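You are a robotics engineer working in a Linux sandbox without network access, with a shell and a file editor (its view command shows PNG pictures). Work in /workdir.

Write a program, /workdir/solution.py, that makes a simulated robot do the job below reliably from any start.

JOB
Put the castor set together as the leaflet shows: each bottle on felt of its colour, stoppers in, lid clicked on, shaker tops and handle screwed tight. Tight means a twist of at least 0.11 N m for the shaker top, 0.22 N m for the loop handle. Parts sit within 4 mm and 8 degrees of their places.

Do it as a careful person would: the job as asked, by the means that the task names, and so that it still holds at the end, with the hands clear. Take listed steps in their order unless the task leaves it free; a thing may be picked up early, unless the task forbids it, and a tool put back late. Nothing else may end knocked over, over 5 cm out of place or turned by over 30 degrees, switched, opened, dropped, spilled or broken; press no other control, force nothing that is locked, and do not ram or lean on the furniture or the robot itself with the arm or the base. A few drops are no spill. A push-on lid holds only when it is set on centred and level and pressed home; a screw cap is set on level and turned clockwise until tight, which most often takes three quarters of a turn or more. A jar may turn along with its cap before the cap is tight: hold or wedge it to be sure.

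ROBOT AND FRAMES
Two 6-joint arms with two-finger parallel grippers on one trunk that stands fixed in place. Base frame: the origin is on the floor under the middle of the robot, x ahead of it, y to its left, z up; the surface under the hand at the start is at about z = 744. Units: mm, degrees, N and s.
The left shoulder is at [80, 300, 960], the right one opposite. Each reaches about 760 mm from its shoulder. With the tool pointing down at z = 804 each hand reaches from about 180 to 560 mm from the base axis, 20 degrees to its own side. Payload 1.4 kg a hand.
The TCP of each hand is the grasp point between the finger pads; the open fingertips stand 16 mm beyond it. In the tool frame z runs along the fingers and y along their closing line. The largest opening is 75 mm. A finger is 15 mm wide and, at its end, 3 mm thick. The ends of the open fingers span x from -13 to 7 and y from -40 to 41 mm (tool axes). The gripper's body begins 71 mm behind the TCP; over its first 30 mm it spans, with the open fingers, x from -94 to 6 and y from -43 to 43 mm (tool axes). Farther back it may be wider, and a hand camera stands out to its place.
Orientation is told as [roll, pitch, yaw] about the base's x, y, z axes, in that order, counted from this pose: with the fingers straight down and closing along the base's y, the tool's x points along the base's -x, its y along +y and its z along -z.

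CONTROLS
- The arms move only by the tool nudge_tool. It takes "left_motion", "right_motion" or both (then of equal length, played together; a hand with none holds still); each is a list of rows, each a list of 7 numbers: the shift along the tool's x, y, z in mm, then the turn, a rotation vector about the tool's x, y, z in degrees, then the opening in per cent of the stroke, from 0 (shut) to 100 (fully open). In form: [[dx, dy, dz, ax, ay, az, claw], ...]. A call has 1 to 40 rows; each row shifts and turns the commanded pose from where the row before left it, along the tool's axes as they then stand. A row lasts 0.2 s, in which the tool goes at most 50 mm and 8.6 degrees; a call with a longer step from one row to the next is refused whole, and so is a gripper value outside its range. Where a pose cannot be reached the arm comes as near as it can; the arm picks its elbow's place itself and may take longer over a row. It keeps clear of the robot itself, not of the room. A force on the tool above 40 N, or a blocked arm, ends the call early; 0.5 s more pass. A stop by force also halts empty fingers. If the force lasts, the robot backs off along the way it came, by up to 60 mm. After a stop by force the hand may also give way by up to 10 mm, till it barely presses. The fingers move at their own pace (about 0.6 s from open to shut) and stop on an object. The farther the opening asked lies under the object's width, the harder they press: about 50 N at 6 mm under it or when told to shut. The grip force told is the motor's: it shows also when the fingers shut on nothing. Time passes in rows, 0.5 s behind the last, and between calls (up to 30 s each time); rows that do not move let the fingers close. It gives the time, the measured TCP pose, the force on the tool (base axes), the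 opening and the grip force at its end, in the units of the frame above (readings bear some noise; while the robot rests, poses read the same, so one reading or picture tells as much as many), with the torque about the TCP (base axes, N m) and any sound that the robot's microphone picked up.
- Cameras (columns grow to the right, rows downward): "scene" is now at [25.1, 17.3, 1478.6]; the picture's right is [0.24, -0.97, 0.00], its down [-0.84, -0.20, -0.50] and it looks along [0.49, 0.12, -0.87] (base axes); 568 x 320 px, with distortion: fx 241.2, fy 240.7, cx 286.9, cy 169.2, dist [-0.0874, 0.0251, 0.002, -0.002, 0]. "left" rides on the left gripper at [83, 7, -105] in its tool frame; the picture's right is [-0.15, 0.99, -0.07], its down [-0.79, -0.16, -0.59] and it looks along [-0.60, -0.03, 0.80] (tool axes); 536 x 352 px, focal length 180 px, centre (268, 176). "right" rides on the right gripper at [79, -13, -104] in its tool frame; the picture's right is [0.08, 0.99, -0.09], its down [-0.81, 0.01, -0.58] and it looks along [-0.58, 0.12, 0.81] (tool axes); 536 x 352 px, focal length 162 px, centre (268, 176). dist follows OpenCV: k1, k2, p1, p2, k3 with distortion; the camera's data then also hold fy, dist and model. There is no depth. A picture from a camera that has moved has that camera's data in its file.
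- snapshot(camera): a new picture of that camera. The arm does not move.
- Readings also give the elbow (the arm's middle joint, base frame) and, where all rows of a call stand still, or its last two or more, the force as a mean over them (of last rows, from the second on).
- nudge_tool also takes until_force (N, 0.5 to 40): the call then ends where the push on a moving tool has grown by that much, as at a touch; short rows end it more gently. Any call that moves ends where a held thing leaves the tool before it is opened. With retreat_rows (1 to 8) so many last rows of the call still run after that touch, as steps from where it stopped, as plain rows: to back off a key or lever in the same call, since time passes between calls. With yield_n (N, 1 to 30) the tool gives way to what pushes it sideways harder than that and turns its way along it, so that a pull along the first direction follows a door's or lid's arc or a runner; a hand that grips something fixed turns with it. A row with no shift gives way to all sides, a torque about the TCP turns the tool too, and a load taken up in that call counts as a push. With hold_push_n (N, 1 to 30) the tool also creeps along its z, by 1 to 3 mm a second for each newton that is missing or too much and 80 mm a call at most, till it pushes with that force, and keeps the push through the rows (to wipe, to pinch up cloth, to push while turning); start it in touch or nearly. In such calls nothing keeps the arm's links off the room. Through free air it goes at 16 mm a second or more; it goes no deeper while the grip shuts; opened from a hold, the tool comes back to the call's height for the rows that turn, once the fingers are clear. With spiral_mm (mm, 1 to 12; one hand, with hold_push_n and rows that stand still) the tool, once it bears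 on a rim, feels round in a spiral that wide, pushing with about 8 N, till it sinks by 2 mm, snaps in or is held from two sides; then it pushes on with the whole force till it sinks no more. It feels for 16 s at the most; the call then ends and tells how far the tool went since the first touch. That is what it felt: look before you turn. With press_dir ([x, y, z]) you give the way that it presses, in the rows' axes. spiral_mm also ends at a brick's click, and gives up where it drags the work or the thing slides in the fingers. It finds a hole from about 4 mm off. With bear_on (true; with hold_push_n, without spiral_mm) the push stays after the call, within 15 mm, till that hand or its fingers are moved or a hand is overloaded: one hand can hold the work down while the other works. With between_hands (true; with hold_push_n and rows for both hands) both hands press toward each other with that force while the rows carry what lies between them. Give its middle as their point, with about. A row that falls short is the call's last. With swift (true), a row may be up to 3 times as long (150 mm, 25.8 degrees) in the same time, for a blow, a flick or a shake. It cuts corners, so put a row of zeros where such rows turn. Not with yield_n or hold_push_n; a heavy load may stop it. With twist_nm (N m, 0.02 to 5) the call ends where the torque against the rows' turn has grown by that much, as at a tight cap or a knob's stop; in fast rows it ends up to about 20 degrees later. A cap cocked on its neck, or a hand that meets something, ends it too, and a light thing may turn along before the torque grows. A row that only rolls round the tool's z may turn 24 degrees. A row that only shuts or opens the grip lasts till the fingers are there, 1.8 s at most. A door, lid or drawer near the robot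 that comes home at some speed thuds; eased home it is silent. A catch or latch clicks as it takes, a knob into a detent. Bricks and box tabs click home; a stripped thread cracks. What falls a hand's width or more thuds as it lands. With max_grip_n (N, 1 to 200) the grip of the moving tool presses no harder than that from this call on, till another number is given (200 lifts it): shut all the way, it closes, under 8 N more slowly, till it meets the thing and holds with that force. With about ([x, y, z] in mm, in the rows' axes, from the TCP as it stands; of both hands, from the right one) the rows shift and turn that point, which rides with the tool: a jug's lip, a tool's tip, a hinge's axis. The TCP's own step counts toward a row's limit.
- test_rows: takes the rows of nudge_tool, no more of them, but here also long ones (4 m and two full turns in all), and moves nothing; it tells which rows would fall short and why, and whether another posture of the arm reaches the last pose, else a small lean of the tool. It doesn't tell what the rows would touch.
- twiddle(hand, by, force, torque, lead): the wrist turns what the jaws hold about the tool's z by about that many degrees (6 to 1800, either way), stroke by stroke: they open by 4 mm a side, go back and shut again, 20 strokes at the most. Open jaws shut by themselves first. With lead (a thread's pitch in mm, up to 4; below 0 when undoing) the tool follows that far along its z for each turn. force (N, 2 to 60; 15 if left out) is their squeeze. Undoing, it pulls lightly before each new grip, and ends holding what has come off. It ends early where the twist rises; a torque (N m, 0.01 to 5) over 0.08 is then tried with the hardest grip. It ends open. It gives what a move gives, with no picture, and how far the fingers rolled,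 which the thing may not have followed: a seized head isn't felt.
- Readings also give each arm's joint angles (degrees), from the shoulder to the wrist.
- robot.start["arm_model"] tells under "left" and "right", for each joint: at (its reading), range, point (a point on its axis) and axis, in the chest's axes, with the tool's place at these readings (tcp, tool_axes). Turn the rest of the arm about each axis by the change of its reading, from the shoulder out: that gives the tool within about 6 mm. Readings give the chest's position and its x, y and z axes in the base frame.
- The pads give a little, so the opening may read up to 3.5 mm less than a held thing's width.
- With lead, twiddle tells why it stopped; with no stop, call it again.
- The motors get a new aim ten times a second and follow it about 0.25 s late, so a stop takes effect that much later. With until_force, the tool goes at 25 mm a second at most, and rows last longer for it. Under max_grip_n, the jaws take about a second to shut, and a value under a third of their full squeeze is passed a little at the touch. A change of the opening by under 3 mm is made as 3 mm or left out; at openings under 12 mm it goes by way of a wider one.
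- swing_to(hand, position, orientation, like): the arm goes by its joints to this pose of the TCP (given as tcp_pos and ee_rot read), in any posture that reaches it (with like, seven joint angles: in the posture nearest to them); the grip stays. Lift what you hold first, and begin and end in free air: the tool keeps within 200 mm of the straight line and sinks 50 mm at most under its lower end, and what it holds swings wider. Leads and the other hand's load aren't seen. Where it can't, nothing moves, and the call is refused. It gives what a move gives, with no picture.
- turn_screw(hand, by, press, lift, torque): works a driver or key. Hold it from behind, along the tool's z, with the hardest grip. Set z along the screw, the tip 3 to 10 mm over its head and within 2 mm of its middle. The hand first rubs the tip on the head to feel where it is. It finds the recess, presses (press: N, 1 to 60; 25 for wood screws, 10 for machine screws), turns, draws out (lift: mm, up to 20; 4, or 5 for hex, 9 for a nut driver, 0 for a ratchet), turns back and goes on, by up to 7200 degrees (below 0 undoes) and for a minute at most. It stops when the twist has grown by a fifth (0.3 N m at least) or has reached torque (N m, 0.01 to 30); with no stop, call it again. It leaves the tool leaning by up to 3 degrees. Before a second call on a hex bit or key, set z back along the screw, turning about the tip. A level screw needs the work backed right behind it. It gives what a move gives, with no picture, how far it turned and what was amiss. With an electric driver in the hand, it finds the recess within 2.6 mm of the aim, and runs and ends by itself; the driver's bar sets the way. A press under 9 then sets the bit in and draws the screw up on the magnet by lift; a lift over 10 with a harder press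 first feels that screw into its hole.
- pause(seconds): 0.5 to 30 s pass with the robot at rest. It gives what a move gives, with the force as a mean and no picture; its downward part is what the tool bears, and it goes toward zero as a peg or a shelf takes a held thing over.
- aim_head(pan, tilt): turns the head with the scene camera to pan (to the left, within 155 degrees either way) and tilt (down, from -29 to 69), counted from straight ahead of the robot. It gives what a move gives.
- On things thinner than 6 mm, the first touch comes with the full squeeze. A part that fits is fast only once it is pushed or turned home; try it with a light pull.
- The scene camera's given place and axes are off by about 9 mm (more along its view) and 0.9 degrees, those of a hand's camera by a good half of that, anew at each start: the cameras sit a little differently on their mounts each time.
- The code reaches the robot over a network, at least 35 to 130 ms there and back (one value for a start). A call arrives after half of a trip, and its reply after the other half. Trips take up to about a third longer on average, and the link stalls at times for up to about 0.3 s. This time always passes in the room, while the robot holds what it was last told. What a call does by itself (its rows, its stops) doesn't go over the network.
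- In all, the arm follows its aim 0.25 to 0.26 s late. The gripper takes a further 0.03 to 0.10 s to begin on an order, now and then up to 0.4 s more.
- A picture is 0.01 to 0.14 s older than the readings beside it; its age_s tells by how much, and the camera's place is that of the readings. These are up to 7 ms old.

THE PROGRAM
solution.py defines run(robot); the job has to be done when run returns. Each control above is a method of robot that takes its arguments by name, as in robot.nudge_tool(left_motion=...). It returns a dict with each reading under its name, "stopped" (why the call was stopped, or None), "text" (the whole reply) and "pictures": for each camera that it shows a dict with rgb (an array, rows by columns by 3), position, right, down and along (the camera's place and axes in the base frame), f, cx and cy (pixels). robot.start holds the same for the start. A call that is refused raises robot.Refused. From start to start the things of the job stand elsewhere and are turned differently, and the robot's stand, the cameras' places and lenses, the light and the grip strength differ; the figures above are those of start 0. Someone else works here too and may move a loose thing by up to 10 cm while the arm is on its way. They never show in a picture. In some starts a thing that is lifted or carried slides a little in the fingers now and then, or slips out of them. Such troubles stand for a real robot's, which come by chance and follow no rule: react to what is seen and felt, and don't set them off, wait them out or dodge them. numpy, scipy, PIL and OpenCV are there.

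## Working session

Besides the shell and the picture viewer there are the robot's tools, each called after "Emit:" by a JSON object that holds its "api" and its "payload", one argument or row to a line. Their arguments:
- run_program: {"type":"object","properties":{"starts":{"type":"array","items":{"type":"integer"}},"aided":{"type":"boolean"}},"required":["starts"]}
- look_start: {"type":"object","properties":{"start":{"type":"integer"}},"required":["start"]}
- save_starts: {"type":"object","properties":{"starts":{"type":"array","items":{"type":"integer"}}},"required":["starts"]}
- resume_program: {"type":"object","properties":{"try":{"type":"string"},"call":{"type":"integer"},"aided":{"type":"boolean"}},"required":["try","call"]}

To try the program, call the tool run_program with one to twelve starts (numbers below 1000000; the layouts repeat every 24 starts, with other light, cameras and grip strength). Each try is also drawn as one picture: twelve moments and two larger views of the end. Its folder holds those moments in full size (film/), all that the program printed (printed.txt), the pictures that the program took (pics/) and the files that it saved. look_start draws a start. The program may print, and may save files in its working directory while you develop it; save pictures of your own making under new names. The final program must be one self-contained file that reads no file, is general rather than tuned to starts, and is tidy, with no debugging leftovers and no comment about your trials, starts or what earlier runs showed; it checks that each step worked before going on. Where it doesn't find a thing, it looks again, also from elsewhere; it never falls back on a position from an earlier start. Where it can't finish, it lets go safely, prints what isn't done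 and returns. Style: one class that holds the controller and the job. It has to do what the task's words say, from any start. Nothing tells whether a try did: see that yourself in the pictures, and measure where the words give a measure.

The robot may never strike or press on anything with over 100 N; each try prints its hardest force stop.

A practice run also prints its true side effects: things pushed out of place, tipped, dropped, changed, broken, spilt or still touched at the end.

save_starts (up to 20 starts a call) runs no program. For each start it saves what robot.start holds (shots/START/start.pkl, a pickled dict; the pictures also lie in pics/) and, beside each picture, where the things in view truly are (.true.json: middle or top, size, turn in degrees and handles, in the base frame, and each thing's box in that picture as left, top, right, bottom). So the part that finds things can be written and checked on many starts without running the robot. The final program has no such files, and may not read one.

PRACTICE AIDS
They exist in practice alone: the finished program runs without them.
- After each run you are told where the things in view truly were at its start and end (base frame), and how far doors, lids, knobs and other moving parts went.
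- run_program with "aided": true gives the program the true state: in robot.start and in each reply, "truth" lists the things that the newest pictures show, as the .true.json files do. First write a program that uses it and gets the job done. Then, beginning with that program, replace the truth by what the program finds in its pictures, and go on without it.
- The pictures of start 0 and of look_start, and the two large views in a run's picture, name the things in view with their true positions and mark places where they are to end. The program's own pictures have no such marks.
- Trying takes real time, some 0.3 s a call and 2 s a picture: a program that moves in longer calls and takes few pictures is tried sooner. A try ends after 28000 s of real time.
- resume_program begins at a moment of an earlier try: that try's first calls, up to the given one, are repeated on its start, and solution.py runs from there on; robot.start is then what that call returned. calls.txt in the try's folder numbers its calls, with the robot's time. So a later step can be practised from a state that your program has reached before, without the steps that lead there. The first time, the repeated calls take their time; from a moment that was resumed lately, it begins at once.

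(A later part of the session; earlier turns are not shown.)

```bash
cd /workdir && cat src/f_find.py src/g_parts.py
```

```text
# ---------------------------------------------------------------- finding things

def best_views(views, spot, count=12):
    worth = np.array([sight(view.tool, spot) if view.arm else 1 for view in views]) + 1e-6
    return [views[i] for i in np.argsort(-worth)[:count] if worth[i] > 0.15 * worth.max()]


def overhead(views, z):
    """A view from straight above, merged from the others at one height; it also tells where the table is bare."""
    spots = spread(WORK_AREA, MAP_STEP, z)
    rows = len(np.unique(spots[:, 0]))
    middle = (np.abs(spots[:, :2] - [470, 50]) < [140, 400]).all(1)
    colour, odd, weight = 0, 0.02, 0.02
    for view in views:
        pixels = project(view, spots)
        trust = sample(view.clear, pixels) * np.minimum(280 / length(spots - view.pose[:3, 3]), 1) ** 3
        if np.count_nonzero(trust) > 1000:
            seen = sample(np.log(view.rgb + np.float32(12)), pixels)
            off = seen - np.median(seen[np.argsort(trust * (1 + 9 * middle))[-min(np.count_nonzero(trust), 25000):]], 0)
            odd += trust * np.minimum(length(2.5 * off - 1.5 * off.mean(1, keepdims=True)) / 0.8, 1)
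            colour, weight = colour + trust[:, None] * seen, weight + trust
    rgb = np.clip(np.exp((colour + 0.08) / weight[:, None]) - 12, 0, 255).astype(np.uint8).reshape(rows, -1, 3)
    height = 20000.0
    return Record(rgb=rgb, odd=(odd / weight).astype(np.float32).reshape(rows, -1), arm=None, edges={},
                  clear=np.ones(rgb.shape[:2], np.float32), f=height / MAP_STEP, centre=np.zeros(2),
                  pose=pose_of(spots[0] + UP * height, [[0, 1, 0], [1, 0, 0], [0, 0, -1]]))


def hues(rgb):
    """How much colours look like each of the felts' colours."""
    r, g, b = np.moveaxis(np.log(np.asarray(rgb, np.float32) + 12), -1, 0)
    high, low = np.maximum, np.minimum
    return {"yellow": low(r, g) - b - abs(r - g - 0.1), "red": r - high(g, b) - 0.1, "blue": b - high(r, g),
            "green": g - high(r, b) + 0.1, "white": 0.4 - np.ptp([r, g, b], axis=0)}


def colour_at(views, points):
    seen = [sample(view.rgb, pixels)[sample(view.clear, pixels) > 0.99]
            for view in best_views(views, points[0]) for pixels in [project(view, points)]]
    return np.median(np.vstack(seen + [np.zeros(3)]), 0)


def scan(views, shape, axes, spots):
    """Edge agreement of a shape that is turned one way, at each of many spots."""
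    scores = np.zeros(len(spots))
    tiles = np.floor(spots[:, :2] / (130 if views[0].arm else 300)) @ [1, 100]
    for here in (tiles == tile for tile in np.unique(tiles)):
        middle, count = spots[here].mean(0), 10
        moves = pose_of(spots[here] - middle)
        for view in best_views(views, middle):
            points, normals = outline(view, shape, pose_of(middle, axes))
            skip = len(points) // (50 if view.arm else 140) + 1
            scores[here] += agreement(view, points[::skip], normals[::skip], moves, 1.6)
            count += len(points) / skip
        scores[here] /= count
    return scores


def peaks(spots, scores, count, apart):
    """Indices of the best spots that lie apart from each other."""
    scores, found = scores.copy(), []
    while len(found) < count and len(scores) and scores.max() > -np.inf:
        found.append(scores.argmax())
        scores[length((spots - spots[found[-1]])[:, :2]) < apart] = -np.inf
    return found


def rough_poses(views, kind, scale, spots, count, lying=False):
    """The likeliest poses of a kind of part, upright or lying, at spots on the surface that bears it."""
    shape, way = SHAPES[kind], WAYS[kind]
    rest = lying_pose(kind) if lying else np.eye(4)
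    period = 360 if lying else 360 / way.symmetry
    yaws = np.arange(0, period, 250 / max(shape.radius, lying * shape.height / 2.5)) if period > 20 else [0]
    poses = [pose_of(np.zeros(3), rotation(UP * yaw) * scale) @ rest for yaw in yaws]
    if len(yaws) > 1:
        views = [overhead(views, spots[0, 2] + (shape.radius if lying and kind != "handle" else 9) * scale)]
    scores = np.array([scan(views, shape, pose[:3, :3], spots + pose[:3, 3]) for pose in poses])
    return [shifted(poses[scores[:, i].argmax()], spots[i]) for i in peaks(spots, scores.max(0), count, 22)]


def refine(views, kind, pose, others, reach=4.0):
    """Fits a part near a pose, leaving it the freedom that it has where it rests."""
    shape, fit = SHAPES[kind], Record(pose=pose)
    views = best_views(views, middle_of(kind, pose), 14)
    if upright(pose):
        return fit_shape(views, shape, pose, [reach, reach, 4, 0, 0, 4 * (WAYS[kind].symmetry < ROUND)], others, trust=0.02)
    roll = 35 * (kind == "handle")
    for span in ([reach + 2, 10, reach + 2, 12, 7, roll], [3, 3, 3, 4, 3, roll / 2]):
        fit = fit_shape(views, shape, fit.pose, span, others, apply(fit.pose, UP * 0.7 * shape.height),
                        orthonormal(fit.pose[:3, :3]), 0.01)
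    return fit


def split_view(view, shape, pose, others):
    """Masks a held part in a view, and adds a view of that part in the tool's frame."""
    hulls, depth = hulls_of(view, shape.pieces, pose), length(pose[:3, 3] - view.pose[:3, 3])
    hidden = paint(view, [hull for hull in covers_in(view, others) if hull.depth < depth])
    view.in_hand = Record(**{**vars(view), "edges": {}, "pose": inverse(view.tool) @ view.pose, "clear": view.clear * ~hidden})
    view.clear = view.clear * ~paint(view, hulls, 2)


def fit_in_hand(views, kind, grip):
    """How a part sits between the pads.  The simplest account that fits is taken: as before, slid, or swung too."""
    views, axis = [view.in_hand for view in views], unit(grip[:3, 2])
    axes = np.eye(3) if abs(axis[1]) > 0.3 else orthonormal(np.c_[np.cross([0, 1, 0], axis), [0, 1, 0], axis])
    skew_, roll = {"handle": (12, 30), "frame": (2, 4)}.get(kind, (1, 0))
    fits = [fit_shape(views, SHAPES[kind], grip, reach, (), PAD, axes, 0.02)
            for reach in ([1.2, 0.8, 1.2], [1, 0.8, 14, skew_, 0, roll], [4, 1.5, 14, skew_, 14, roll])]
    fits[0].pose = grip
    enough = (0.9 if kind == "handle" else 0.85) * max(fit.score for fit in fits) - 0.03
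    return next(fit for fit in fits[kind == "handle":] + fits if fit.score > enough or fit.score < 0.05)


def body_colour(views, pose):
    """Which bottle this is.  White takes on the light's cast and the blue is pale, so these two get a lead."""
    likeness = hues(colour_at(views, apply(pose, circle(8, 35, count=8))))
    return max(likeness, key=lambda name: likeness[name] + 0.22 * (name in ("white", "blue")))


def skin_now(thing):
    return apply(thing.pose, thing.shape.skin)


def free_spots(spots, bodies, gap):
    """Those spots that lie at least a gap outside the ground plan of each of the bodies."""
    for points in bodies:
        sides = ConvexHull(points[:, :2], qhull_options="QJ").equations
        spots = spots[(spots[:, :2] @ sides[:, :2].T + sides[:, 2]).max(1) > gap]
    return spots


def find_stand(views, spots, scale=None):
    """The stand is where four strong colours lie on a ring; the blue one tells how it is turned."""
    top = overhead(views, spots[0, 2] + 18)
    colours = hues(cv2.GaussianBlur(top.rgb, (0, 0), 4))
    radius = length(SEATS["blue"]) * (scale or 1)
    ring = cv2.circle(np.zeros((61, 61), np.uint8), (30, 30), int(radius / MAP_STEP), 1, 1)
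    around = [cv2.dilate(colours[name], ring) for name in SEATS if name != "white"]
    foot = spots[sample(np.min(around, 0) + np.mean(around, 0), project(top, spots)).argmax()]
    yaws = np.arange(0.0, 360, 3)
    yaw = yaws[sample(colours["blue"], project(top, foot + radius * bearing(yaws))).argmax()] - heading(SEATS["blue"])
    fit = Record(pose=pose_of(foot, rotation(UP * yaw) * (scale or 1)))
    for reach in [[12, 12, 3, 0, 0, 10]] if scale else [[10, 10, 16, 0, 0, 8, 10], [3, 3, 3, 1.5, 1.5, 2, 2]]:
        fit = fit_shape(best_views(views, foot, 16), SHAPES["stand"], fit.pose, reach)
    return fit


# ---------------------------------------------------------------- how the parts are handled

PAD = vec(-2, 0, 9)                                       # middle of the finger pads' ends, in the tool's frame
HOVER = pose_of([0, 0, -45])                              # where the hand comes from and goes to
LIFT = 25.0
PROBES = np.vstack([np.zeros(3), circle(2.0, 0, count=6), circle(4.0, 0, count=12)])
# pitch and travel of a thread; rows: how many rows of a stroke lie between two readings of the twist; press: the push
# (N) while turning; tight: the twist (N m, with a margin) that is asked for, as the mean of so many readings.
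THREADS = {"top": Record(pitch=1.7, travel=5.3, rows=6, press=15, tight=0.165, readings=4),
           "handle": Record(pitch=1.3, travel=6.3, rows=3, press=2, tight=0.36, readings=1)}
IDLE_TWIST = 0.1                                          # what the arm's friction adds to a reading of the twist
STROKE_STEP = 3.75
TRIES = 9
ROUND = 24                                                # a round part is tried in so many turns
PARTS = {"stand": "stand", "frame": "frame", "holder": "holder", "yellow bottle": "bottle", "red bottle": "bottle",
         "blue jar": "jar", "white shaker": "shaker", "green shaker": "shaker", "handle": "handle", "lid": "lid",
         "top 1": "top", "top 2": "top", "stopper 1": "stopper", "stopper 2": "stopper"}
# What goes on what, in the leaflet's order.
STEPS = {"frame": "stand", "yellow bottle": "frame", "red bottle": "frame", "blue jar": "frame",
         "white shaker": "frame", "green shaker": "frame", "stopper 1": "yellow bottle", "stopper 2": "red bottle",
         "top 1": "white shaker", "top 2": "green shaker", "lid": "blue jar", "handle": "frame"}
# Kinds that look alike are searched for together; the larger come first.
LOOKALIKES = [("frame",), ("holder",), ("bottle", "shaker", "jar"), ("handle",), ("lid", "top", "stopper")]
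# symmetry: like turns about its axis; least_score: edge agreement that counts as seen; weight in N;
# tips: the fingertips' height over its foot; width: its width there; seat: its foot's height over the foot of
# what it goes on; depth: how far it goes in to get there; press: the force (N) that sets it on.
WAYS = {kind: Record(**dict(zip("symmetry least_score weight tips width seat depth press".split(), values)))
        for kind, values in {
            "stand": (1, 0.25, 11.0, 50, 8, 0, 0, 0),
            "holder": (1, 0.3, 0, 0, 0, 0, 0, 0),
            "frame": (5, 0.22, 3.5, 14, 24, 45.5, 38, 4),
            "bottle": (ROUND, 0.15, 1.1, 87, 20, -29.5, 38, 4),
            "shaker": (ROUND, 0.18, 1.1, 73, 24, -29.5, 38, 4),
            "jar": (ROUND, 0.18, 1.1, 66, 30, -29.5, 38, 4),
            "stopper": (ROUND, 0.16, 0.3, 23, 22, 89, 15, 23),
            "top": (ROUND, 0.3, 0.3, 3.5, 31, 85.3, 4.7, 4),
            "lid": (ROUND, 0.3, 0.3, 3.5, 38, 71.5, 10.5, 22),
            "handle": (2, 0.28, 1.0, 53, 22, 34.2, 3.3, 4)}.items()}


def rigid(pose):
    return pose_of(pose[:3, 3], orthonormal(pose[:3, :3]))


def plumb(pose):
    return pose_of(pose[:3, 3], rotation(turn_between(unit(pose[:3, 2]), UP)) @ pose[:3, :3])


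def upright(pose):
    return unit(pose[:3, 2])[2] > 0.8


def middle_of(kind, pose):
    return apply(pose, UP * SHAPES[kind].height / 2)


def spins(angles):
    return pose_of(np.zeros(3), rotation(np.multiply.outer(angles, UP)))


def lying_pose(kind):
    """How a part of scale 1 lies on its side at the origin."""
    shape = SHAPES[kind]
    height, radius, tilt = (LOOP, 9.3, 91.7) if kind == "handle" else (shape.height / 2, shape.radius, 90)
    return pose_of(UP * radius, rotation([tilt, 0, 0])) @ pose_of(-UP * height)


def net_twists(thing):
    """The twists that were read while a part was turned, less what they read while it ran freely."""
    twists = np.array(thing.twists)
    return twists - np.median(twists[twists < 2 * IDLE_TWIST])


def grips_about(tips, tilts, azimuths):
    """Tool poses about an upright axis, by tilt and azimuth, whose fingertips reach down to a height."""
    tilt, azimuth = box(tilts, azimuths).T
    axes = tool_axes(azimuth, tilt)
    return pose_of((tips + np.abs(axes[:, 2]) @ [8, 0, 7])[:, None] * UP - axes @ PAD, axes)


@functools.lru_cache(None)
def grip_sites(kind, scale):
    """The places by which a part can be carried: its width there, a cost, and the tool poses in the part's frame."""
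    way, tilts = WAYS[kind], np.r_[-60:131:10, 35, 44, 47, 53, 56, 125].astype(float)
    azimuths = np.linspace(0, 360 / way.symmetry, round(ROUND / way.symmetry), endpoint=False)
    sites = [(way.width * scale, 0, grips_about(way.tips * scale, tilts, azimuths))]
    if kind == "handle":                                  # by its bulb, or by its loop as if that were a flat ring
        ring = pose_of(UP * LOOP * scale, rotation([-90, 0, 0]))
        sites = [(sites[0][0], 0, sites[0][2] @ pose_of([0, 0, -3])),
                 (LOOP_WIDTH * scale, 8, ring @ grips_about(-4.5, tilts[abs(tilts - 20) < 45], np.arange(0.0, 360, 15)))]
    skin, free = cKDTree(SHAPES[kind].skin * scale), []
    for width, cost, poses in sites:
        balls = gripper_balls(width + 12)
        gaps = [[(skin.query(apply(pose, balls[:, :3] + back * HOVER[:3, 3]))[0] - balls[:, 3]).min()
                 for back in (0, 0.3, 0.6)] for pose in poses]
        free.append((width, cost, poses[np.min(gaps, 1) > 2.5]))
    return free
```

```bash
cd /workdir && cat src/m_control.py
```

```text
class CastorJob:
    """Controls both arms and does the job.  A step that cannot go on raises RuntimeError."""

    def __init__(self, robot):
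        self.robot = robot
        self.arms = {hand: make_arm(robot.start, hand) for hand in HANDS}
        self.reading = robot.start
        self.sounds = ""
        self.random = np.random.default_rng(1)
        self.table, self.scale = 744.0, 1.0
        self.things = {name: Record(name=name, kind=kind, shape=SHAPES[kind], pose=None, last_pose=None,
                                    fast=False, done=False, tries=0, twists=[IDLE_TWIST] * 4)
                       for name, kind in PARTS.items()}
        self.views = []
        self.back = vec(-1, 0, 0, -500)
        self.scenery = skin_of([box((100, 178), (-520, 520), (790, 895))] + [
            lathe([(55, -20), (55, 90)], arm.points[0])[0] for arm in self.arms.values()], 12)

    # ------------------------------------------------------------ moving the arms

    def note(self, reading):
        self.reading = reading
        self.sounds += reading["text"]
        for arm in self.arms.values():
            arm.motors, arm.opening = read_motors(arm, reading), reading[arm.hand + "_grip_width"]

    def drive(self, arm, aims, still=0):
        """Gives the motors one aim per row.  Returns False if the robot cut the motion short."""
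        rows = []
        for arm.aim in aims:
            start, end = arm.command, chain(arm, arm.aim)[0]
            step = inverse(start) @ end
            count = int(max(length(step[:3, 3]) / 49, length(turn_of(step[:3, :3])) / 8.5)) + 1
            for pose in blend(start, end, np.arange(1, count + 1) / count):
                step, arm.command = inverse(arm.command) @ pose, pose
                rows.append([*step[:3, 3], *turn_of(step[:3, :3])])
        rows = [[*map(float, row), float(100 * arm.claw / FULL_OPENING)] for row in rows + [[0] * 6] * still]
        whole = True
        while rows and whole:
            self.note(self.robot.nudge_tool(**{arm.hand + "_motion": rows[:40]}))
            rows = rows[40:]
            if self.reading["stopped"] or any(word in self.reading["text"] for word in ("out of reach", "would meet")):
                self.take_command()
                whole = False
        if arm.held and arm.opening < 4:
            self.carried(arm)
            thing, arm.held = arm.held, None
            expect_weight(arm, 0)
            self.lose(thing, "has slipped out of the fingers")
        return whole

    def take_command(self):
        """Makes the commanded poses known again after the robot has changed them."""
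        for hand, arm in self.arms.items():
            arm.aim, arm.command = arm.motors.copy(), read_pose(self.reading, hand)
            self.note(self.robot.swing_to(hand=hand, position=self.reading[hand + "_tcp_pos"],
                                          orientation=self.reading[hand + "_ee_rot"]))

    def follow(self, arm, path, still=2, force=0.0, free=True):
        """Moves through link angles, one set per row, with each motor leading by its friction."""
        aims, reached, run = [], joints_now(arm), np.zeros(6)
        for q in path:
            moves = np.abs(q - reached) > np.where(arm.way * (q - reached) > 0, 0.03, 0.15)
            way = np.where(moves, np.sign(q - reached), arm.way)
            run = run * (way == arm.way) + moves * np.abs(q - reached)
            arm.way, reached = way, np.where(moves, q, reached)
            lead = way * friction(arm, q) * np.where(run > 0, 1, HOLDING_LEAD)
            aims.append(aim_for(arm, q, lead + (push_lag(arm, q, -UP * force, PAD) if force else 0)))
        doubt = min(np.abs(path[-1] - joints_now(arm)).max() / 20, 1)
        arm.lag_doubt += doubt * np.diag(np.r_[np.full(6, 0.04), 0.04, 0.1, 0.1, 0.1, 0.05, 0.05, 0] ** 2)
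        done = self.drive(arm, aims, still)
        if done and free and still:
            learn_lags(arm, run > RUN_UP)
        return done

    def glide(self, arm, goal, speed=8.0, **options):
        """Moves the tool along a straight line, at about that many mm per row."""
        now = tool_now(arm)
        far = max(length(goal[:3, 3] - now[:3, 3]), 3 * length(turn_of(goal[:3, :3] @ now[:3, :3].T)))
        path = solve_joints(arm, blend(now, goal, eased(far / speed)), -3)
        if np.isnan(path).any():
            raise RuntimeError("a pose is out of reach")
        return self.follow(arm, path, **options)

    def settle(self, arm, goal, local=PAD, within=1.0, tries=7, fresh=False):
        """Brings a point of the tool to within so many mm sideways of where the goal has it.

        A sticking joint makes no small steps, so the joints that are off back away and come again.
        """
        q = solve_joints(arm, goal, -3)
        if np.isnan(q[0]):
            raise RuntimeError("a pose is out of reach")
        jac = tool_jacobian(arm, q, local)
        step, allowed = run_up(jac), vec(within, within, within + 0.7, 1.2, 1.2, 1.2)
        for attempt in range(tries):
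            now = joints_now(arm)
            off = sum(group * (length(jac @ ((q - now) * group) / allowed) > 1 or fresh and not attempt)
                      for group in (PITCH_JOINTS, ~PITCH_JOINTS)) > 0
            if not off.any():
                break
            arm.way = np.where(off, np.sign(step), arm.way)
            lead = arm.way * friction(arm, q)
            aims = [aim_for(arm, np.where(off, q - step * back, now), lead * np.where(off, side, HOLDING_LEAD))
                    for back, side in ((1, -1), (1, -1), (1, 1), (0, 1))]
            if self.drive(arm, aims, 2):
                learn_lags(arm, off)
        return jac @ (q - joints_now(arm))

    def bear(self, arm, force=0.0, still=1):
        """Presses down with a force without moving; with none, the arm rests on its friction."""
        q = joints_now(arm)
        aim = aim_for(arm, q, push_lag(arm, q, -UP * force, PAD) + self.holding_lead(arm) * ~PITCH_JOINTS)
        self.drive(arm, np.linspace(arm.aim, aim, 2 + int(force / 8))[1:], still)

    def holding_lead(self, arm):
        return HOLDING_LEAD * arm.way * friction(arm, arm.motors)

    def dip(self, arm, depth):
        """Lowers the tool by the shoulder alone, which keeps it on its line."""
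        q, lead = joints_now(arm), self.holding_lead(arm)
        rate = tool_jacobian(arm, q)[2, 1]
        q[1] -= depth / rate
        for extra in (0.1, 0.5, 1.0):
            arm.way[1], lead[1] = 1, friction(arm, q)[1] + extra
            if not self.drive(arm, [aim_for(arm, q, lead)], 1) or (joints_now(arm)[1] - q[1]) * rate < 1:
                break

    def press(self, arm, tool, force, push=2.0):
        """Pushes down along the upright through a tool pose, harder while nothing gives; returns the height left."""
        left = tool_now(arm)[2, 3] - tool[2, 3]
        while push < force + 3 and left > -7 and "heard: snap" not in self.sounds:
            q, lower = solve_joints(arm, shifted(tool, np.outer([left, left - 1], UP)), -3)
            if np.isnan(q + lower).any() or length(apply(tool_now(arm), PAD)[:2] - apply(tool, PAD)[:2]) > 8:
                break
            arm.way = np.where(PITCH_JOINTS, np.sign(lower - q), arm.way)
            lead = arm.way * friction(arm, q) * PRESSING_LEAD + push_lag(arm, q, -UP * min(push, force), PAD)
            if not self.drive(arm, [aim_for(arm, q, lead)]):
                break
            before, left = left, tool_now(arm)[2, 3] - tool[2, 3]
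            push += 3 * (before - left < 0.8)
        return left

    def set_claw(self, arm, opening):
        arm.claw = float(np.clip(opening, 0, FULL_OPENING))
        self.drive(arm, [], 2)

    # ------------------------------------------------------------ keeping clear

    def obstacles(self, arm, *without, more=()):
        """All that an arm could touch; the other arm gives way to it unless that holds something."""
        other = self.arms[OTHER[arm.hand]]
        centres, radii = arm_balls(other, (joints_now(other) if other.held else PARKED)[None], other.opening)
        shell = unit(box(*[(-1, -0.3, 0.3, 1)] * 3))
        clouds = [skin_now(thing) for thing in self.known(arm.held, *without)]
        return cKDTree(np.vstack(clouds + [*more, self.scenery, *(centres[0, :, None] + radii[:, None, None] * shell)[radii > 9]]))

    def clearance(self, arm, path, obstacles, opening, cargo=()):
        """Room around the arm at each set of link angles; -1000 where these are out of reach."""
        room = np.full(path.shape[:-1], -1000.0)
        valid = ~np.isnan(path[..., 0])
        if valid.any():
            centres, radii = arm_balls(arm, path[valid], opening, cargo)
            gaps = np.minimum(obstacles.query(centres, 1, 0.05, distance_upper_bound=70)[0],
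                              centres[..., 2] - self.table + TABLE_LEEWAY)
            room[valid] = (gaps - radii).min(1)
        return room

    def floor(self, arm):
        """The height above which an arm meets no loose part, wherever that has got to."""
        return 10 + max(self.table + thing.shape.height * self.scale if thing.pose is None else skin_now(thing)[:, 2].max()
                        for thing in self.things.values() if not thing.done and thing is not arm.held)

    def find_route(self, arm, goal):
        """Corner points, as link angles, of the shortest free way to the goal, if there is one."""
        ends = np.array([joints_now(arm), goal])
        obstacles, cargo = self.obstacles(arm), cargo_of(arm)
        nodes = list(ends)
        for q, pose in zip(ends, tool_at(arm, ends)):
            inwards = -bearing(q[0] * arm.axes[0, 2])
            nodes += list(solve_joints(arm, shifted(pose, [UP * up + inwards * back for up, back in DETOURS])))
            nodes.append(np.r_[q[0], PARKED[1:]])
        nodes = np.array([q for q in nodes if not np.isnan(q[0])])
        tips = tool_at(arm, ends)[:, :3, 3]
        room = self.clearance(arm, ends, obstacles, arm.claw, cargo)
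        cost = length((nodes[:, None] - nodes) * SWING) + 3
        floor, risk, checked = self.floor(arm), 0.4 if len(self.known()) == len(PARTS) else 2, set()
        while True:
            before, route = dijkstra(cost, indices=0, return_predecessors=True)[1], [1]
            if before[1] < 0:
                return None
            while route[0]:
                route.insert(0, before[route[0]])
            if checked >= set(zip(route, route[1:])):
                return nodes[route]
            leg = min(set(zip(route, route[1:])) - checked)
            checked.add(leg)
            path = np.linspace(*nodes[list(leg)], int(cost[leg] / 1.7) + 2)
            way = tool_at(arm, path)[:, :3, 3]
            needed = (np.minimum(room, 14) - 2 + 0.3 * np.maximum(length(way[:, None] - tips) - 25, 0)).min(1)
            centres, radii = arm_balls(arm, path[1:], arm.claw, cargo)
            # Loose things may have been moved, so ways that pass over all of them are preferred.
            cost[leg] += risk * length(np.diff(way[:, :2], axis=0))[(centres[..., 2] - radii).min(1) < floor].sum()
            if (self.clearance(arm, path, obstacles, arm.claw, cargo) < np.minimum(needed, 28)).any():
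                cost[leg] = cost[leg[::-1]] = np.inf

    def travel(self, arm, goal, still=3, needed=True):
        """Takes the arm to link angles or a tool pose, around whatever is in the way."""
        other = self.arms[OTHER[arm.hand]]
        if goal is not PARKED and not other.held:
            self.park(other)
        goal = goal if goal.ndim == 1 else solve_joints(arm, goal, 0)
        corners = None if np.isnan(goal[0]) else self.find_route(arm, goal)
        if corners is None:
            if needed:
                raise RuntimeError("there is no free way for the %s arm" % arm.hand)
            return False
        path = np.vstack([a + (b - a) * eased(length((b - a) * SWING) / 5)[:, None] for a, b in zip(corners, corners[1:])])
        if not self.follow(arm, path, still):
            self.follow(arm, path[length(path - joints_now(arm)).argmin()::-1][:4])
            raise RuntimeError("the %s arm was stopped on its way" % arm.hand)
        return True

    def park(self, arm):
        if np.abs(joints_now(arm) - PARKED).max() > 6:
            self.travel(arm, PARKED, 0)
```

```bash
cd /workdir && cat src/n_survey.py src/p_plan.py
```

```text
    # ------------------------------------------------------------ looking around

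    def look(self, arm):
        """A picture of a hand's camera; what the hand holds is masked, except in its attribute in_hand."""
        view = make_view(self.robot.snapshot(camera=arm.hand)["pictures"][arm.hand], arm)
        if arm.held:
            split_view(view, arm.held.shape, view.tool @ arm.grip, self.around(view.tool[:3, 3]))
        return view

    def visit(self, arm, stops, last=None):
        """Takes a picture at each set of link angles that the arm finds a way to."""
        stops, views = list(stops), []
        while stops:
            ahead = length((np.array(stops) - arm.motors) * SWING)
            stop = stops.pop(np.argmin(ahead if last is None else ahead - length((np.array(stops) - last) * SWING)))
            if self.travel(arm, stop, needed=False):
                views.append(self.look(arm))
        return views

    def tour(self, arm, count, spots, views, forward=(230, 620), tilts=(-30, 45), rivals=20):
        """Adds pictures of the spots to the views, from varied poses above everything that stands on the table."""
        draw, cargo = self.random.uniform, cargo_of(arm)
        tips = draw(*np.transpose([forward, (-70, 520), (170, 255)]), (600, 3)) * [1, SIDE[arm.hand], 1] + UP * self.table
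        poses = np.array([pose_of(tip, tool_axes(heading(tip - arm.points[0]) + draw(-75, 75), draw(*tilts), draw(-25, 25)))
                          for tip in tips])
        stops = solve_joints(arm, poses, 6)
        free = self.clearance(arm, stops, self.obstacles(arm), arm.claw, cargo) > 40
        free = np.nonzero(free & (tips @ self.back[:3] > self.back[3]))[0]
        seen, chosen = sum(sight(view.tool, spots) for view in views), []
        for group in np.array_split(free[:rivals * count], count):
            if len(group):
                best = max(group, key=lambda i: np.sum(sight(poses[i], spots) / (0.5 + seen) ** 2))
                seen = seen + sight(poses[best], spots)
                chosen.append(stops[best])
        views += self.visit(arm, chosen)

    def viewpoints(self, arm, spot, near, count, distance=70, floor=0.0):
        """Link angles, not far from a given set, at which the camera sees a spot from other sides."""
        tilt, azimuth, back = box(range(-30, 71, 20), range(0, 360, 24), distance + vec(0, 45, 100, 170)).T
        axes = tool_axes(azimuth, tilt)
        poses = pose_of(spot - axes[..., 0] * 25 - axes[..., 2] * back[:, None], axes)
        stops = solve_joints(arm, poses, 6)
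        free = self.clearance(arm, stops, self.obstacles(arm), arm.claw, cargo_of(arm)) > 25
        free &= (poses[:, 2] @ np.c_[[0, 0, 16, 1], arm.mount[:, 3], [-94, 0, -70, 1]]).min(1) > floor + 20
        stops, eyes = stops[free], apply(poses[free], arm.mount[:3, 3]) - spot
        taken, chosen = [apply(tool_at(arm, near), arm.mount[:3, 3]) - spot], []
        for _ in range(min(count, len(stops))):
            apart = np.degrees(np.arccos(np.clip(unit(eyes) @ unit(np.array(taken)).T, -1, 1))).min(1)
            best = (np.minimum(apart, 50) - length(eyes) / 6 - length((stops - near) * SWING) / 7).argmax()
            taken.append(eyes[best])
            chosen.append(stops[best])
        return chosen

    def survey(self):
        """Calibrates the arms, first from close by and then from as far out as the leaflet allows."""
        arms, views = list(self.arms.values()), self.views
        for arm in arms:
            self.tour(arm, 16, spread(WORK_AREA, 40, self.table), views, (290, 460), (-20, 30), 3)
        self.find_leaflet(calibrate(arms, views, True))
        for arm in arms[::-1]:
            self.tour(arm, 7, self.table_spots(30), views, (470, 680), (0, 45), 3)
            self.tour(arm, 5, self.table_spots(30), views)
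        calibrate(arms, views, False)

    def take_stock(self):
        """Finds the stand, which gives the table's height and the set's size, and then all other parts."""
        stand, views = self.things["stand"], self.views
        for attempt in range(4):
            for arm in self.arms.values() if attempt else ():
                self.tour(arm, 5, self.table_spots(30), views)
            if stand.pose is None:
                fit = find_stand(views, self.table_spots(MAP_STEP))
                if fit.score < WAYS["stand"].least_score:
                    continue
                self.scale = float(length(fit.pose[:3, 0]))
                stand.pose = plumb(fit.pose)
                self.level_table(unit(fit.pose[:3, 2]), fit.pose[:3, 3])
            self.detect(views, self.table_spots(3))
            if len(self.known()) == len(PARTS):
                break
        if any(self.things[name].pose is None for name in ("stand", "frame")):
            raise RuntimeError("the stand and the frame were not both found")
        feet = np.array([thing.pose[:3, 3] for thing in self.known() if abs(thing.pose[2, 3] - self.table) < 6])
        spans = feet - feet.mean(0)
        slope = np.linalg.solve(spans[:, :2].T @ spans[:, :2] + 200 ** 2 * np.eye(2), spans[:, :2].T @ spans[:, 2])
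        self.level_table(unit(np.r_[-slope, 1]), feet.mean(0))
        views.clear()

    def find_leaflet(self, points):
        """Adds the leaflet to the scenery; its line marks the back of the table."""
        x, y, z = points.T
        normal, face = fit_plane(points[(x > 450) & (x < 1100) & (abs(y) < 650) & (abs(z - self.table - 170) < 120)], 4)
        across = unit(np.cross(UP, normal))
        slope = np.cross(normal, across)
        ends = np.percentile(face @ across, [1, 99])
        foot = face.mean(0) + across * (ends.mean() - face.mean(0) @ across)
        foot -= slope * (foot[2] - self.table) / slope[2]
        half = max(np.ptp(ends) / 2 + 20, LEAFLET[0] - np.ptp(ends) / 2)
        self.leaflet = foot + box((-half, half), (-10, LEAFLET[1]), (-4, 0)) @ np.array([across, slope, normal])
        self.scenery = np.vstack([self.scenery, skin_of([self.leaflet], 5)])
        front = unit(normal * [1, 1, 0])
        self.back = np.r_[front, front @ foot + 30]

    def level_table(self, normal, about):
        """Turns the frame of reference until the table, which has this normal, is level in it."""
        change = turned(np.eye(4), turn_between(normal, UP), about)
        for arm in self.arms.values():
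            base = change @ arm_base(arm)
            arm.cal[BASE_TURN], arm.cal[BASE_SHIFT] = turn_of(base[:3, :3]), apply(base, arm.points[0]) - arm.points[0]
        for view in self.views:
            place_view(view)
        for thing in self.known():
            thing.pose[:3, 3] = apply(change, thing.pose[:3, 3])
        self.table = about[2]

    def known(self, *without):
        return [thing for thing in self.things.values() if thing.pose is not None and all(thing is not x for x in without)]

    def around(self, spot, *without):
        held = [arm.held for arm in self.arms.values()]
        return [thing for thing in self.known(*without, *held) if length(thing.pose[:2, 3] - spot[:2]) < 190]

    def table_spots(self, step, edge=0.0):
        spots = spread(WORK_AREA, step, self.table)
        ahead = spots @ self.back[:3] - self.back[3]
        return free_spots(spots[(ahead > edge - 70) & (ahead < TABLE_DEPTH - edge)], [self.leaflet], edge + 5)

    def detect(self, views, spots, lying=False):
        """Looks among the spots for every part whose place is not known."""
        for kinds in LOOKALIKES:
            wanted = [thing for thing in self.things.values() if thing.kind in kinds and thing.pose is None]
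            free, holder = free_spots(spots, map(skin_now, self.known()), 5), self.things["holder"].pose
            if not wanted or not len(free):
                continue
            if "stopper" in kinds and holder is not None and not lying:
                free = np.vstack([free, apply(holder, spread(((-99, -30), (99, 30)), 3, 12))])
            poses = []
            for kind in sorted({thing.kind for thing in wanted}):
                for pose in rough_poses(views, kind, self.scale, free, 6, lying or kind == "handle"):
                    if all(length(pose[:3, 3] - other[:3, 3]) > 4 for other in poses):
                        poses.append(pose)
            finds = []
            for pose in poses:
                colour = body_colour(views, pose)
                names = [name for name, kind in PARTS.items()
                         if kind in kinds and ("jar" not in kinds or name.startswith(colour))]
                fits = {kind: refine(views, kind, pose, self.around(pose[:3, 3])) for kind in set(map(PARTS.get, names))}
                kind = max(fits, key=lambda k: fits[k].score)
                finds += [(fits[kind], thing) for thing in wanted if thing.name in names and thing.kind == kind]
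            for fit, thing in sorted(finds, key=lambda find: -find[0].score):
                taken = [middle_of(other.kind, other.pose) for other in self.known() if other.kind in kinds]
                if (thing.pose is None and fit.score > WAYS[thing.kind].least_score
                        and all(length(spot - middle_of(thing.kind, fit.pose)) > 24 for spot in taken)):
                    thing.pose = fit.pose

    def lose(self, thing, how="is not where it was"):
        thing.last_pose, thing.pose, thing.done = thing.pose, None, False
        raise RuntimeError("the %s %s" % (thing.name, how))

    def views_about(self, spot):
        """Pictures of a part of the table, from above all that may stand there."""
        arm = min(self.arms.values(), key=lambda arm: (not arm.held, length(arm.points[0] - spot)))
        spot = vec(*spot[:2], self.table + 40)
        near = np.r_[heading(spot - arm.points[0]) * np.sign(arm.axes[0, 2]), STRAIGHT_AHEAD[1:] + [20, 0, 60, 0, 0]]
        return self.visit(arm, self.viewpoints(arm, spot, near, 5, 130, self.floor(arm)))

    def search(self, thing):
        """Looks for a part that is not where it was: first close by, then all over the table."""
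        spots, stand = self.table_spots(3), self.things["stand"]
        spot = (stand.pose if thing.last_pose is None else thing.last_pose)[:3, 3]
        views = self.views_about(spot)
        for attempt in range(3):
            for arm in self.arms.values() if attempt or not views else ():
                self.tour(arm, 8, self.table_spots(30), views)
            self.recall(views, thing)
            area = spots if attempt else spots[length(spots[:, :2] - spot[:2]) < 130 + thing.shape.height / 2]
            for lying in (False, True):
                if thing.pose is None:
                    thing.fast = False
                    self.detect(views, area, lying)
            if thing.pose is not None:
                return
        raise RuntimeError("the %s cannot be found" % thing.name)

    def recall(self, views, thing):
        """Tries the places that are known for a lost part: where it was, and its seat, wherever the stand now is."""
        stand = self.things["stand"]
        if thing is stand:
            stand.pose = stand.last_pose
        before = stand.pose
        if not self.refit(views, stand, lately=False):
            fit = find_stand(views, self.table_spots(MAP_STEP), self.scale)
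            if fit.score > WAYS["stand"].least_score:
                for part in [stand] + [part for part in self.known() if part.done]:
                    part.pose = fit.pose @ inverse(before) @ part.pose
            elif thing is stand:
                stand.pose = None
        if thing.name in STEPS:
            for thing.pose in (thing.last_pose, self.goal_of(thing), None):
                if thing.pose is not None and self.refit(views, thing, 8, False):
                    break

    def refit(self, views, thing, reach=6.0, lately=True):
        """Fits a part anew.  Returns False, and leaves its pose, unless the views, and the last of them, show it there."""
        others, least = self.around(thing.pose[:3, 3], thing), WAYS[thing.kind].least_score * (0.7 if lately else 0.9)
        fit = refine(views, thing.kind, thing.pose, others, reach + 2)
        fit.latest = support(views[-1], thing.shape, fit.pose, others) if lately else None
        there = min(fit.score, fit.latest or 1) > least and length((fit.pose - thing.pose)[:2, 3]) < reach
        if there:
            thing.pose = fit.pose
        return there

    def inspect(self, arm, spot, tool, count=2):
        """Pictures of a spot from several sides; the last is taken with the tool at the given pose."""
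        last = solve_joints(arm, tool, 0)
        if np.isnan(last[0]):
            raise RuntimeError("a pose is out of reach")
        views = self.visit(arm, self.viewpoints(arm, spot, last, count), last)
        self.travel(arm, last)
        return views + [self.look(arm)]

    # ------------------------------------------------------------ choosing grips

    def rate_poses(self, arm, poses, opening, rise, obstacles):
        """The cost of each tool pose, with the hand's way to it and a rise from it; infinite where that fails."""
        paths = solve_joints(arm, np.array([poses, poses @ pose_of(HOVER[:3, 3] / 2), poses @ HOVER,
                                            shifted(poses, UP * rise)]), 3)
        paths[:, np.isnan(paths).any((0, -1))] = np.nan
        graze = self.table + 0.5 - poses[..., 2, 3] - (poses[..., 2, :3] @ np.vstack(hand_pieces(opening)[:2]).T).min(-1)
        paths[:, graze > 3] = np.nan
        room = self.clearance(arm, paths, obstacles, opening).min(0)
        spare = np.minimum(paths - arm.cal[:6] - arm.limits[:, 0], arm.limits[:, 1] - paths + arm.cal[:6]).min((0, -1))
        tilt, roll = np.degrees([np.arctan2(-poses[..., 2, 0], -poses[..., 2, 2]), poses[..., 2, 1]])
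        cost = (40 / np.clip(room, 1, 16) + 20 / np.minimum(spare, 25) + np.abs(paths[0, ..., 5]) / 120
                + ((tilt - 8) / 35) ** 2 + (roll / 12) ** 2 + 8 * np.maximum(graze, 0))
        return np.where(room > 1, cost, np.inf)

    def rate_grips(self, thing, pose, rise, symmetry, obstacles):
        """For each arm and each grip, the cost and the tool's pose of holding a part where a pose has it."""
        choices, frames = [], rigid(pose) @ spins(np.arange(symmetry) * 360 / symmetry)
        for (hand, arm), (width, risk, grips) in itertools.product(self.arms.items(), grip_sites(thing.kind, self.scale)):
            poses = frames[:, None] @ grips
            cost = risk + self.rate_poses(arm, poses, width + 14, rise, obstacles[hand])
            choices += [Record(arm=arm, width=width, tool=poses[best, i], cost=cost[best, i])
                        for i, best in enumerate(cost.argmin(0))]
        return choices

    def resting_poses(self, thing):
        """Poses on free parts of the table, handy for the arms, in which a part can be set down."""
        lying = not upright(thing.pose) or thing.kind == "handle"
        size = max(thing.shape.radius, lying * thing.shape.height / 2) * self.scale
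        spots = free_spots(self.table_spots(15, size), map(skin_now, self.known(thing)), size + 20)
        gaps = cKDTree(np.vstack([skin_now(x)[:, :2] for x in self.known(thing)])).query(spots[:, :2])[0] - size
        far = np.array([length(spots[:, :2] - arm.points[0, :2]) for arm in self.arms.values()])
        poses = [] if thing.kind == "handle" else [np.eye(4)]
        poses += list(spins(np.arange(0.0, 360, 45)) @ lying_pose(thing.kind)) * lying
        poses = [np.diag([self.scale] * 3 + [1]) @ shifted(p, -middle_of(thing.kind, p) * [1, 1, 0]) for p in poses]
        chosen = {i for reach in (*far, far.max(0))
                  for i in peaks(spots, 2 * np.minimum(gaps, 70) - np.abs(reach - 380), 2, 70)}
        return [shifted(pose, spots[i]) for i in sorted(chosen) for pose in poses]

    def plan_carry(self, thing, goal, early=False):
        """The first leg of the best way to bring a part to its goal: take, put and the part's pose then.

        Where no grip serves both ends well, the part is set down on the way and taken anew.
        An early leg is made while the stand is empty, and ends where the filled stand will not be in the way.
        """
        way, stops = WAYS[thing.kind], [thing.pose, goal]
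        now, obstacles = ({hand: self.obstacles(arm, thing, more=more) for hand, arm in self.arms.items()}
                          for more in ([], self.filling() if early else []))
        choices = [self.rate_grips(thing, thing.pose, LIFT, way.symmetry, now),
                   self.rate_grips(thing, goal, way.depth + LIFT, ROUND if thing.kind == "handle" else way.symmetry,
                                   obstacles if thing.kind == "handle" else now)]
        if early or min(take.cost + 2 * put.cost for take, put in zip(*choices)) > 2 * min(put.cost for put in choices[1]) + 12:
            stops += self.resting_poses(thing)
            choices += [self.rate_grips(thing, pose, LIFT, way.symmetry, obstacles) for pose in stops[2:]]
        costs = np.array([[choice.cost for choice in row] for row in choices])
        costs[1] *= 2
        legs = np.array([(row + costs).min(1) for row in costs]) + 3
        if early:
            legs[0, 1] = legs[1, 0] = np.inf
        stop = dijkstra(legs, indices=1, return_predecessors=True)[1][0]
        if stop < 0:
            raise RuntimeError("no grip brings the %s to its place" % thing.name)
        grip = (costs[0] + costs[stop]).argmin()
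        return choices[0][grip], choices[stop][grip], stops[stop]

    def filling(self):
        """The surfaces of the five bottles once they are in the stand."""
        return [apply(self.goal_of(self.things[name]), SHAPES["bottle"].skin) for name in STEPS if name.split()[0] in SEATS]

    def will_be_hidden(self, thing):
        """Whether a part will be much harder to take when the stand is filled."""
        now, later = (min(choice.cost for choice in self.rate_grips(
            thing, thing.pose, LIFT, WAYS[thing.kind].symmetry,
            {hand: self.obstacles(arm, *self.known(self.things["holder"]), more=more) for hand, arm in self.arms.items()}))
            for more in ([], self.filling()))
        return later > now + 8

    def plan_stroke(self, thing):
        """The best grip on a part that has been set on, and how far it can be turned clockwise from there."""
        step, tilts, plans = 7.5, np.arange(0.0, 91, 10), []
        turns = np.arange(0, 360, step)
        if thing.kind == "handle":                        # by the loop's faces or across it
            tips, widths = LOOP * self.scale - 8, {0: LOOP_WIRE, 90: LOOP_WIDTH, 180: LOOP_WIRE, 270: LOOP_WIDTH}
        elif thing.kind == "lid":                         # by the knob, so that the fingertips bear on the dome
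            tips, widths = KNOB * self.scale, dict.fromkeys(turns, KNOB_WIDTH)
        else:                                             # a top now has free air under its rim
            tips, widths = -2 if thing.kind == "top" else WAYS[thing.kind].tips * self.scale, dict.fromkeys(turns, WAYS[thing.kind].width)
        frame = pose_of(thing.pose[:3, 3], rotation(UP * heading(thing.pose[:3, 0])))
        poses = (frame @ grips_about(tips, tilts, -turns)).reshape(len(tilts), -1, 4, 4)
        for arm, width in itertools.product(self.arms.values(), set(widths.values())):
            costs = self.rate_poses(arm, poses, width * self.scale + 14, 0, self.obstacles(arm, thing))
            for i, j in zip(*np.nonzero(costs < np.inf)):
                if widths.get(turns[j]) == width:
                    merit = (turns if thing.kind in THREADS else 1) / (np.maximum.accumulate(np.roll(costs[i], -j)) + 6)
                    plans.append(Record(arm=arm, width=width * self.scale, tool=poses[i, j],
                                        turn=turns[merit.argmax()], merit=merit.max()))
        if not any(plan.merit for plan in plans):
            raise RuntimeError("no grip fastens the %s" % thing.name)
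        return max(plans, key=lambda plan: plan.merit)

    def goal_of(self, thing):
        """The pose in which a part is set on what it goes on."""
        base = self.things[STEPS[thing.name]]
        base = base.pose if base.done or base.name not in STEPS else self.goal_of(base)
        yaw = heading(self.things["stand"].pose[:3, 0])   # the felts tell which of the frame's like rings is meant
        axes = rotation(UP * (yaw + wrap(heading(base[:3, 0]) - yaw, 72))) * self.scale
        return pose_of(base[:3, 3] + axes @ (SEATS.get(thing.name.split()[0], 0) + UP * WAYS[thing.kind].seat), axes)
```

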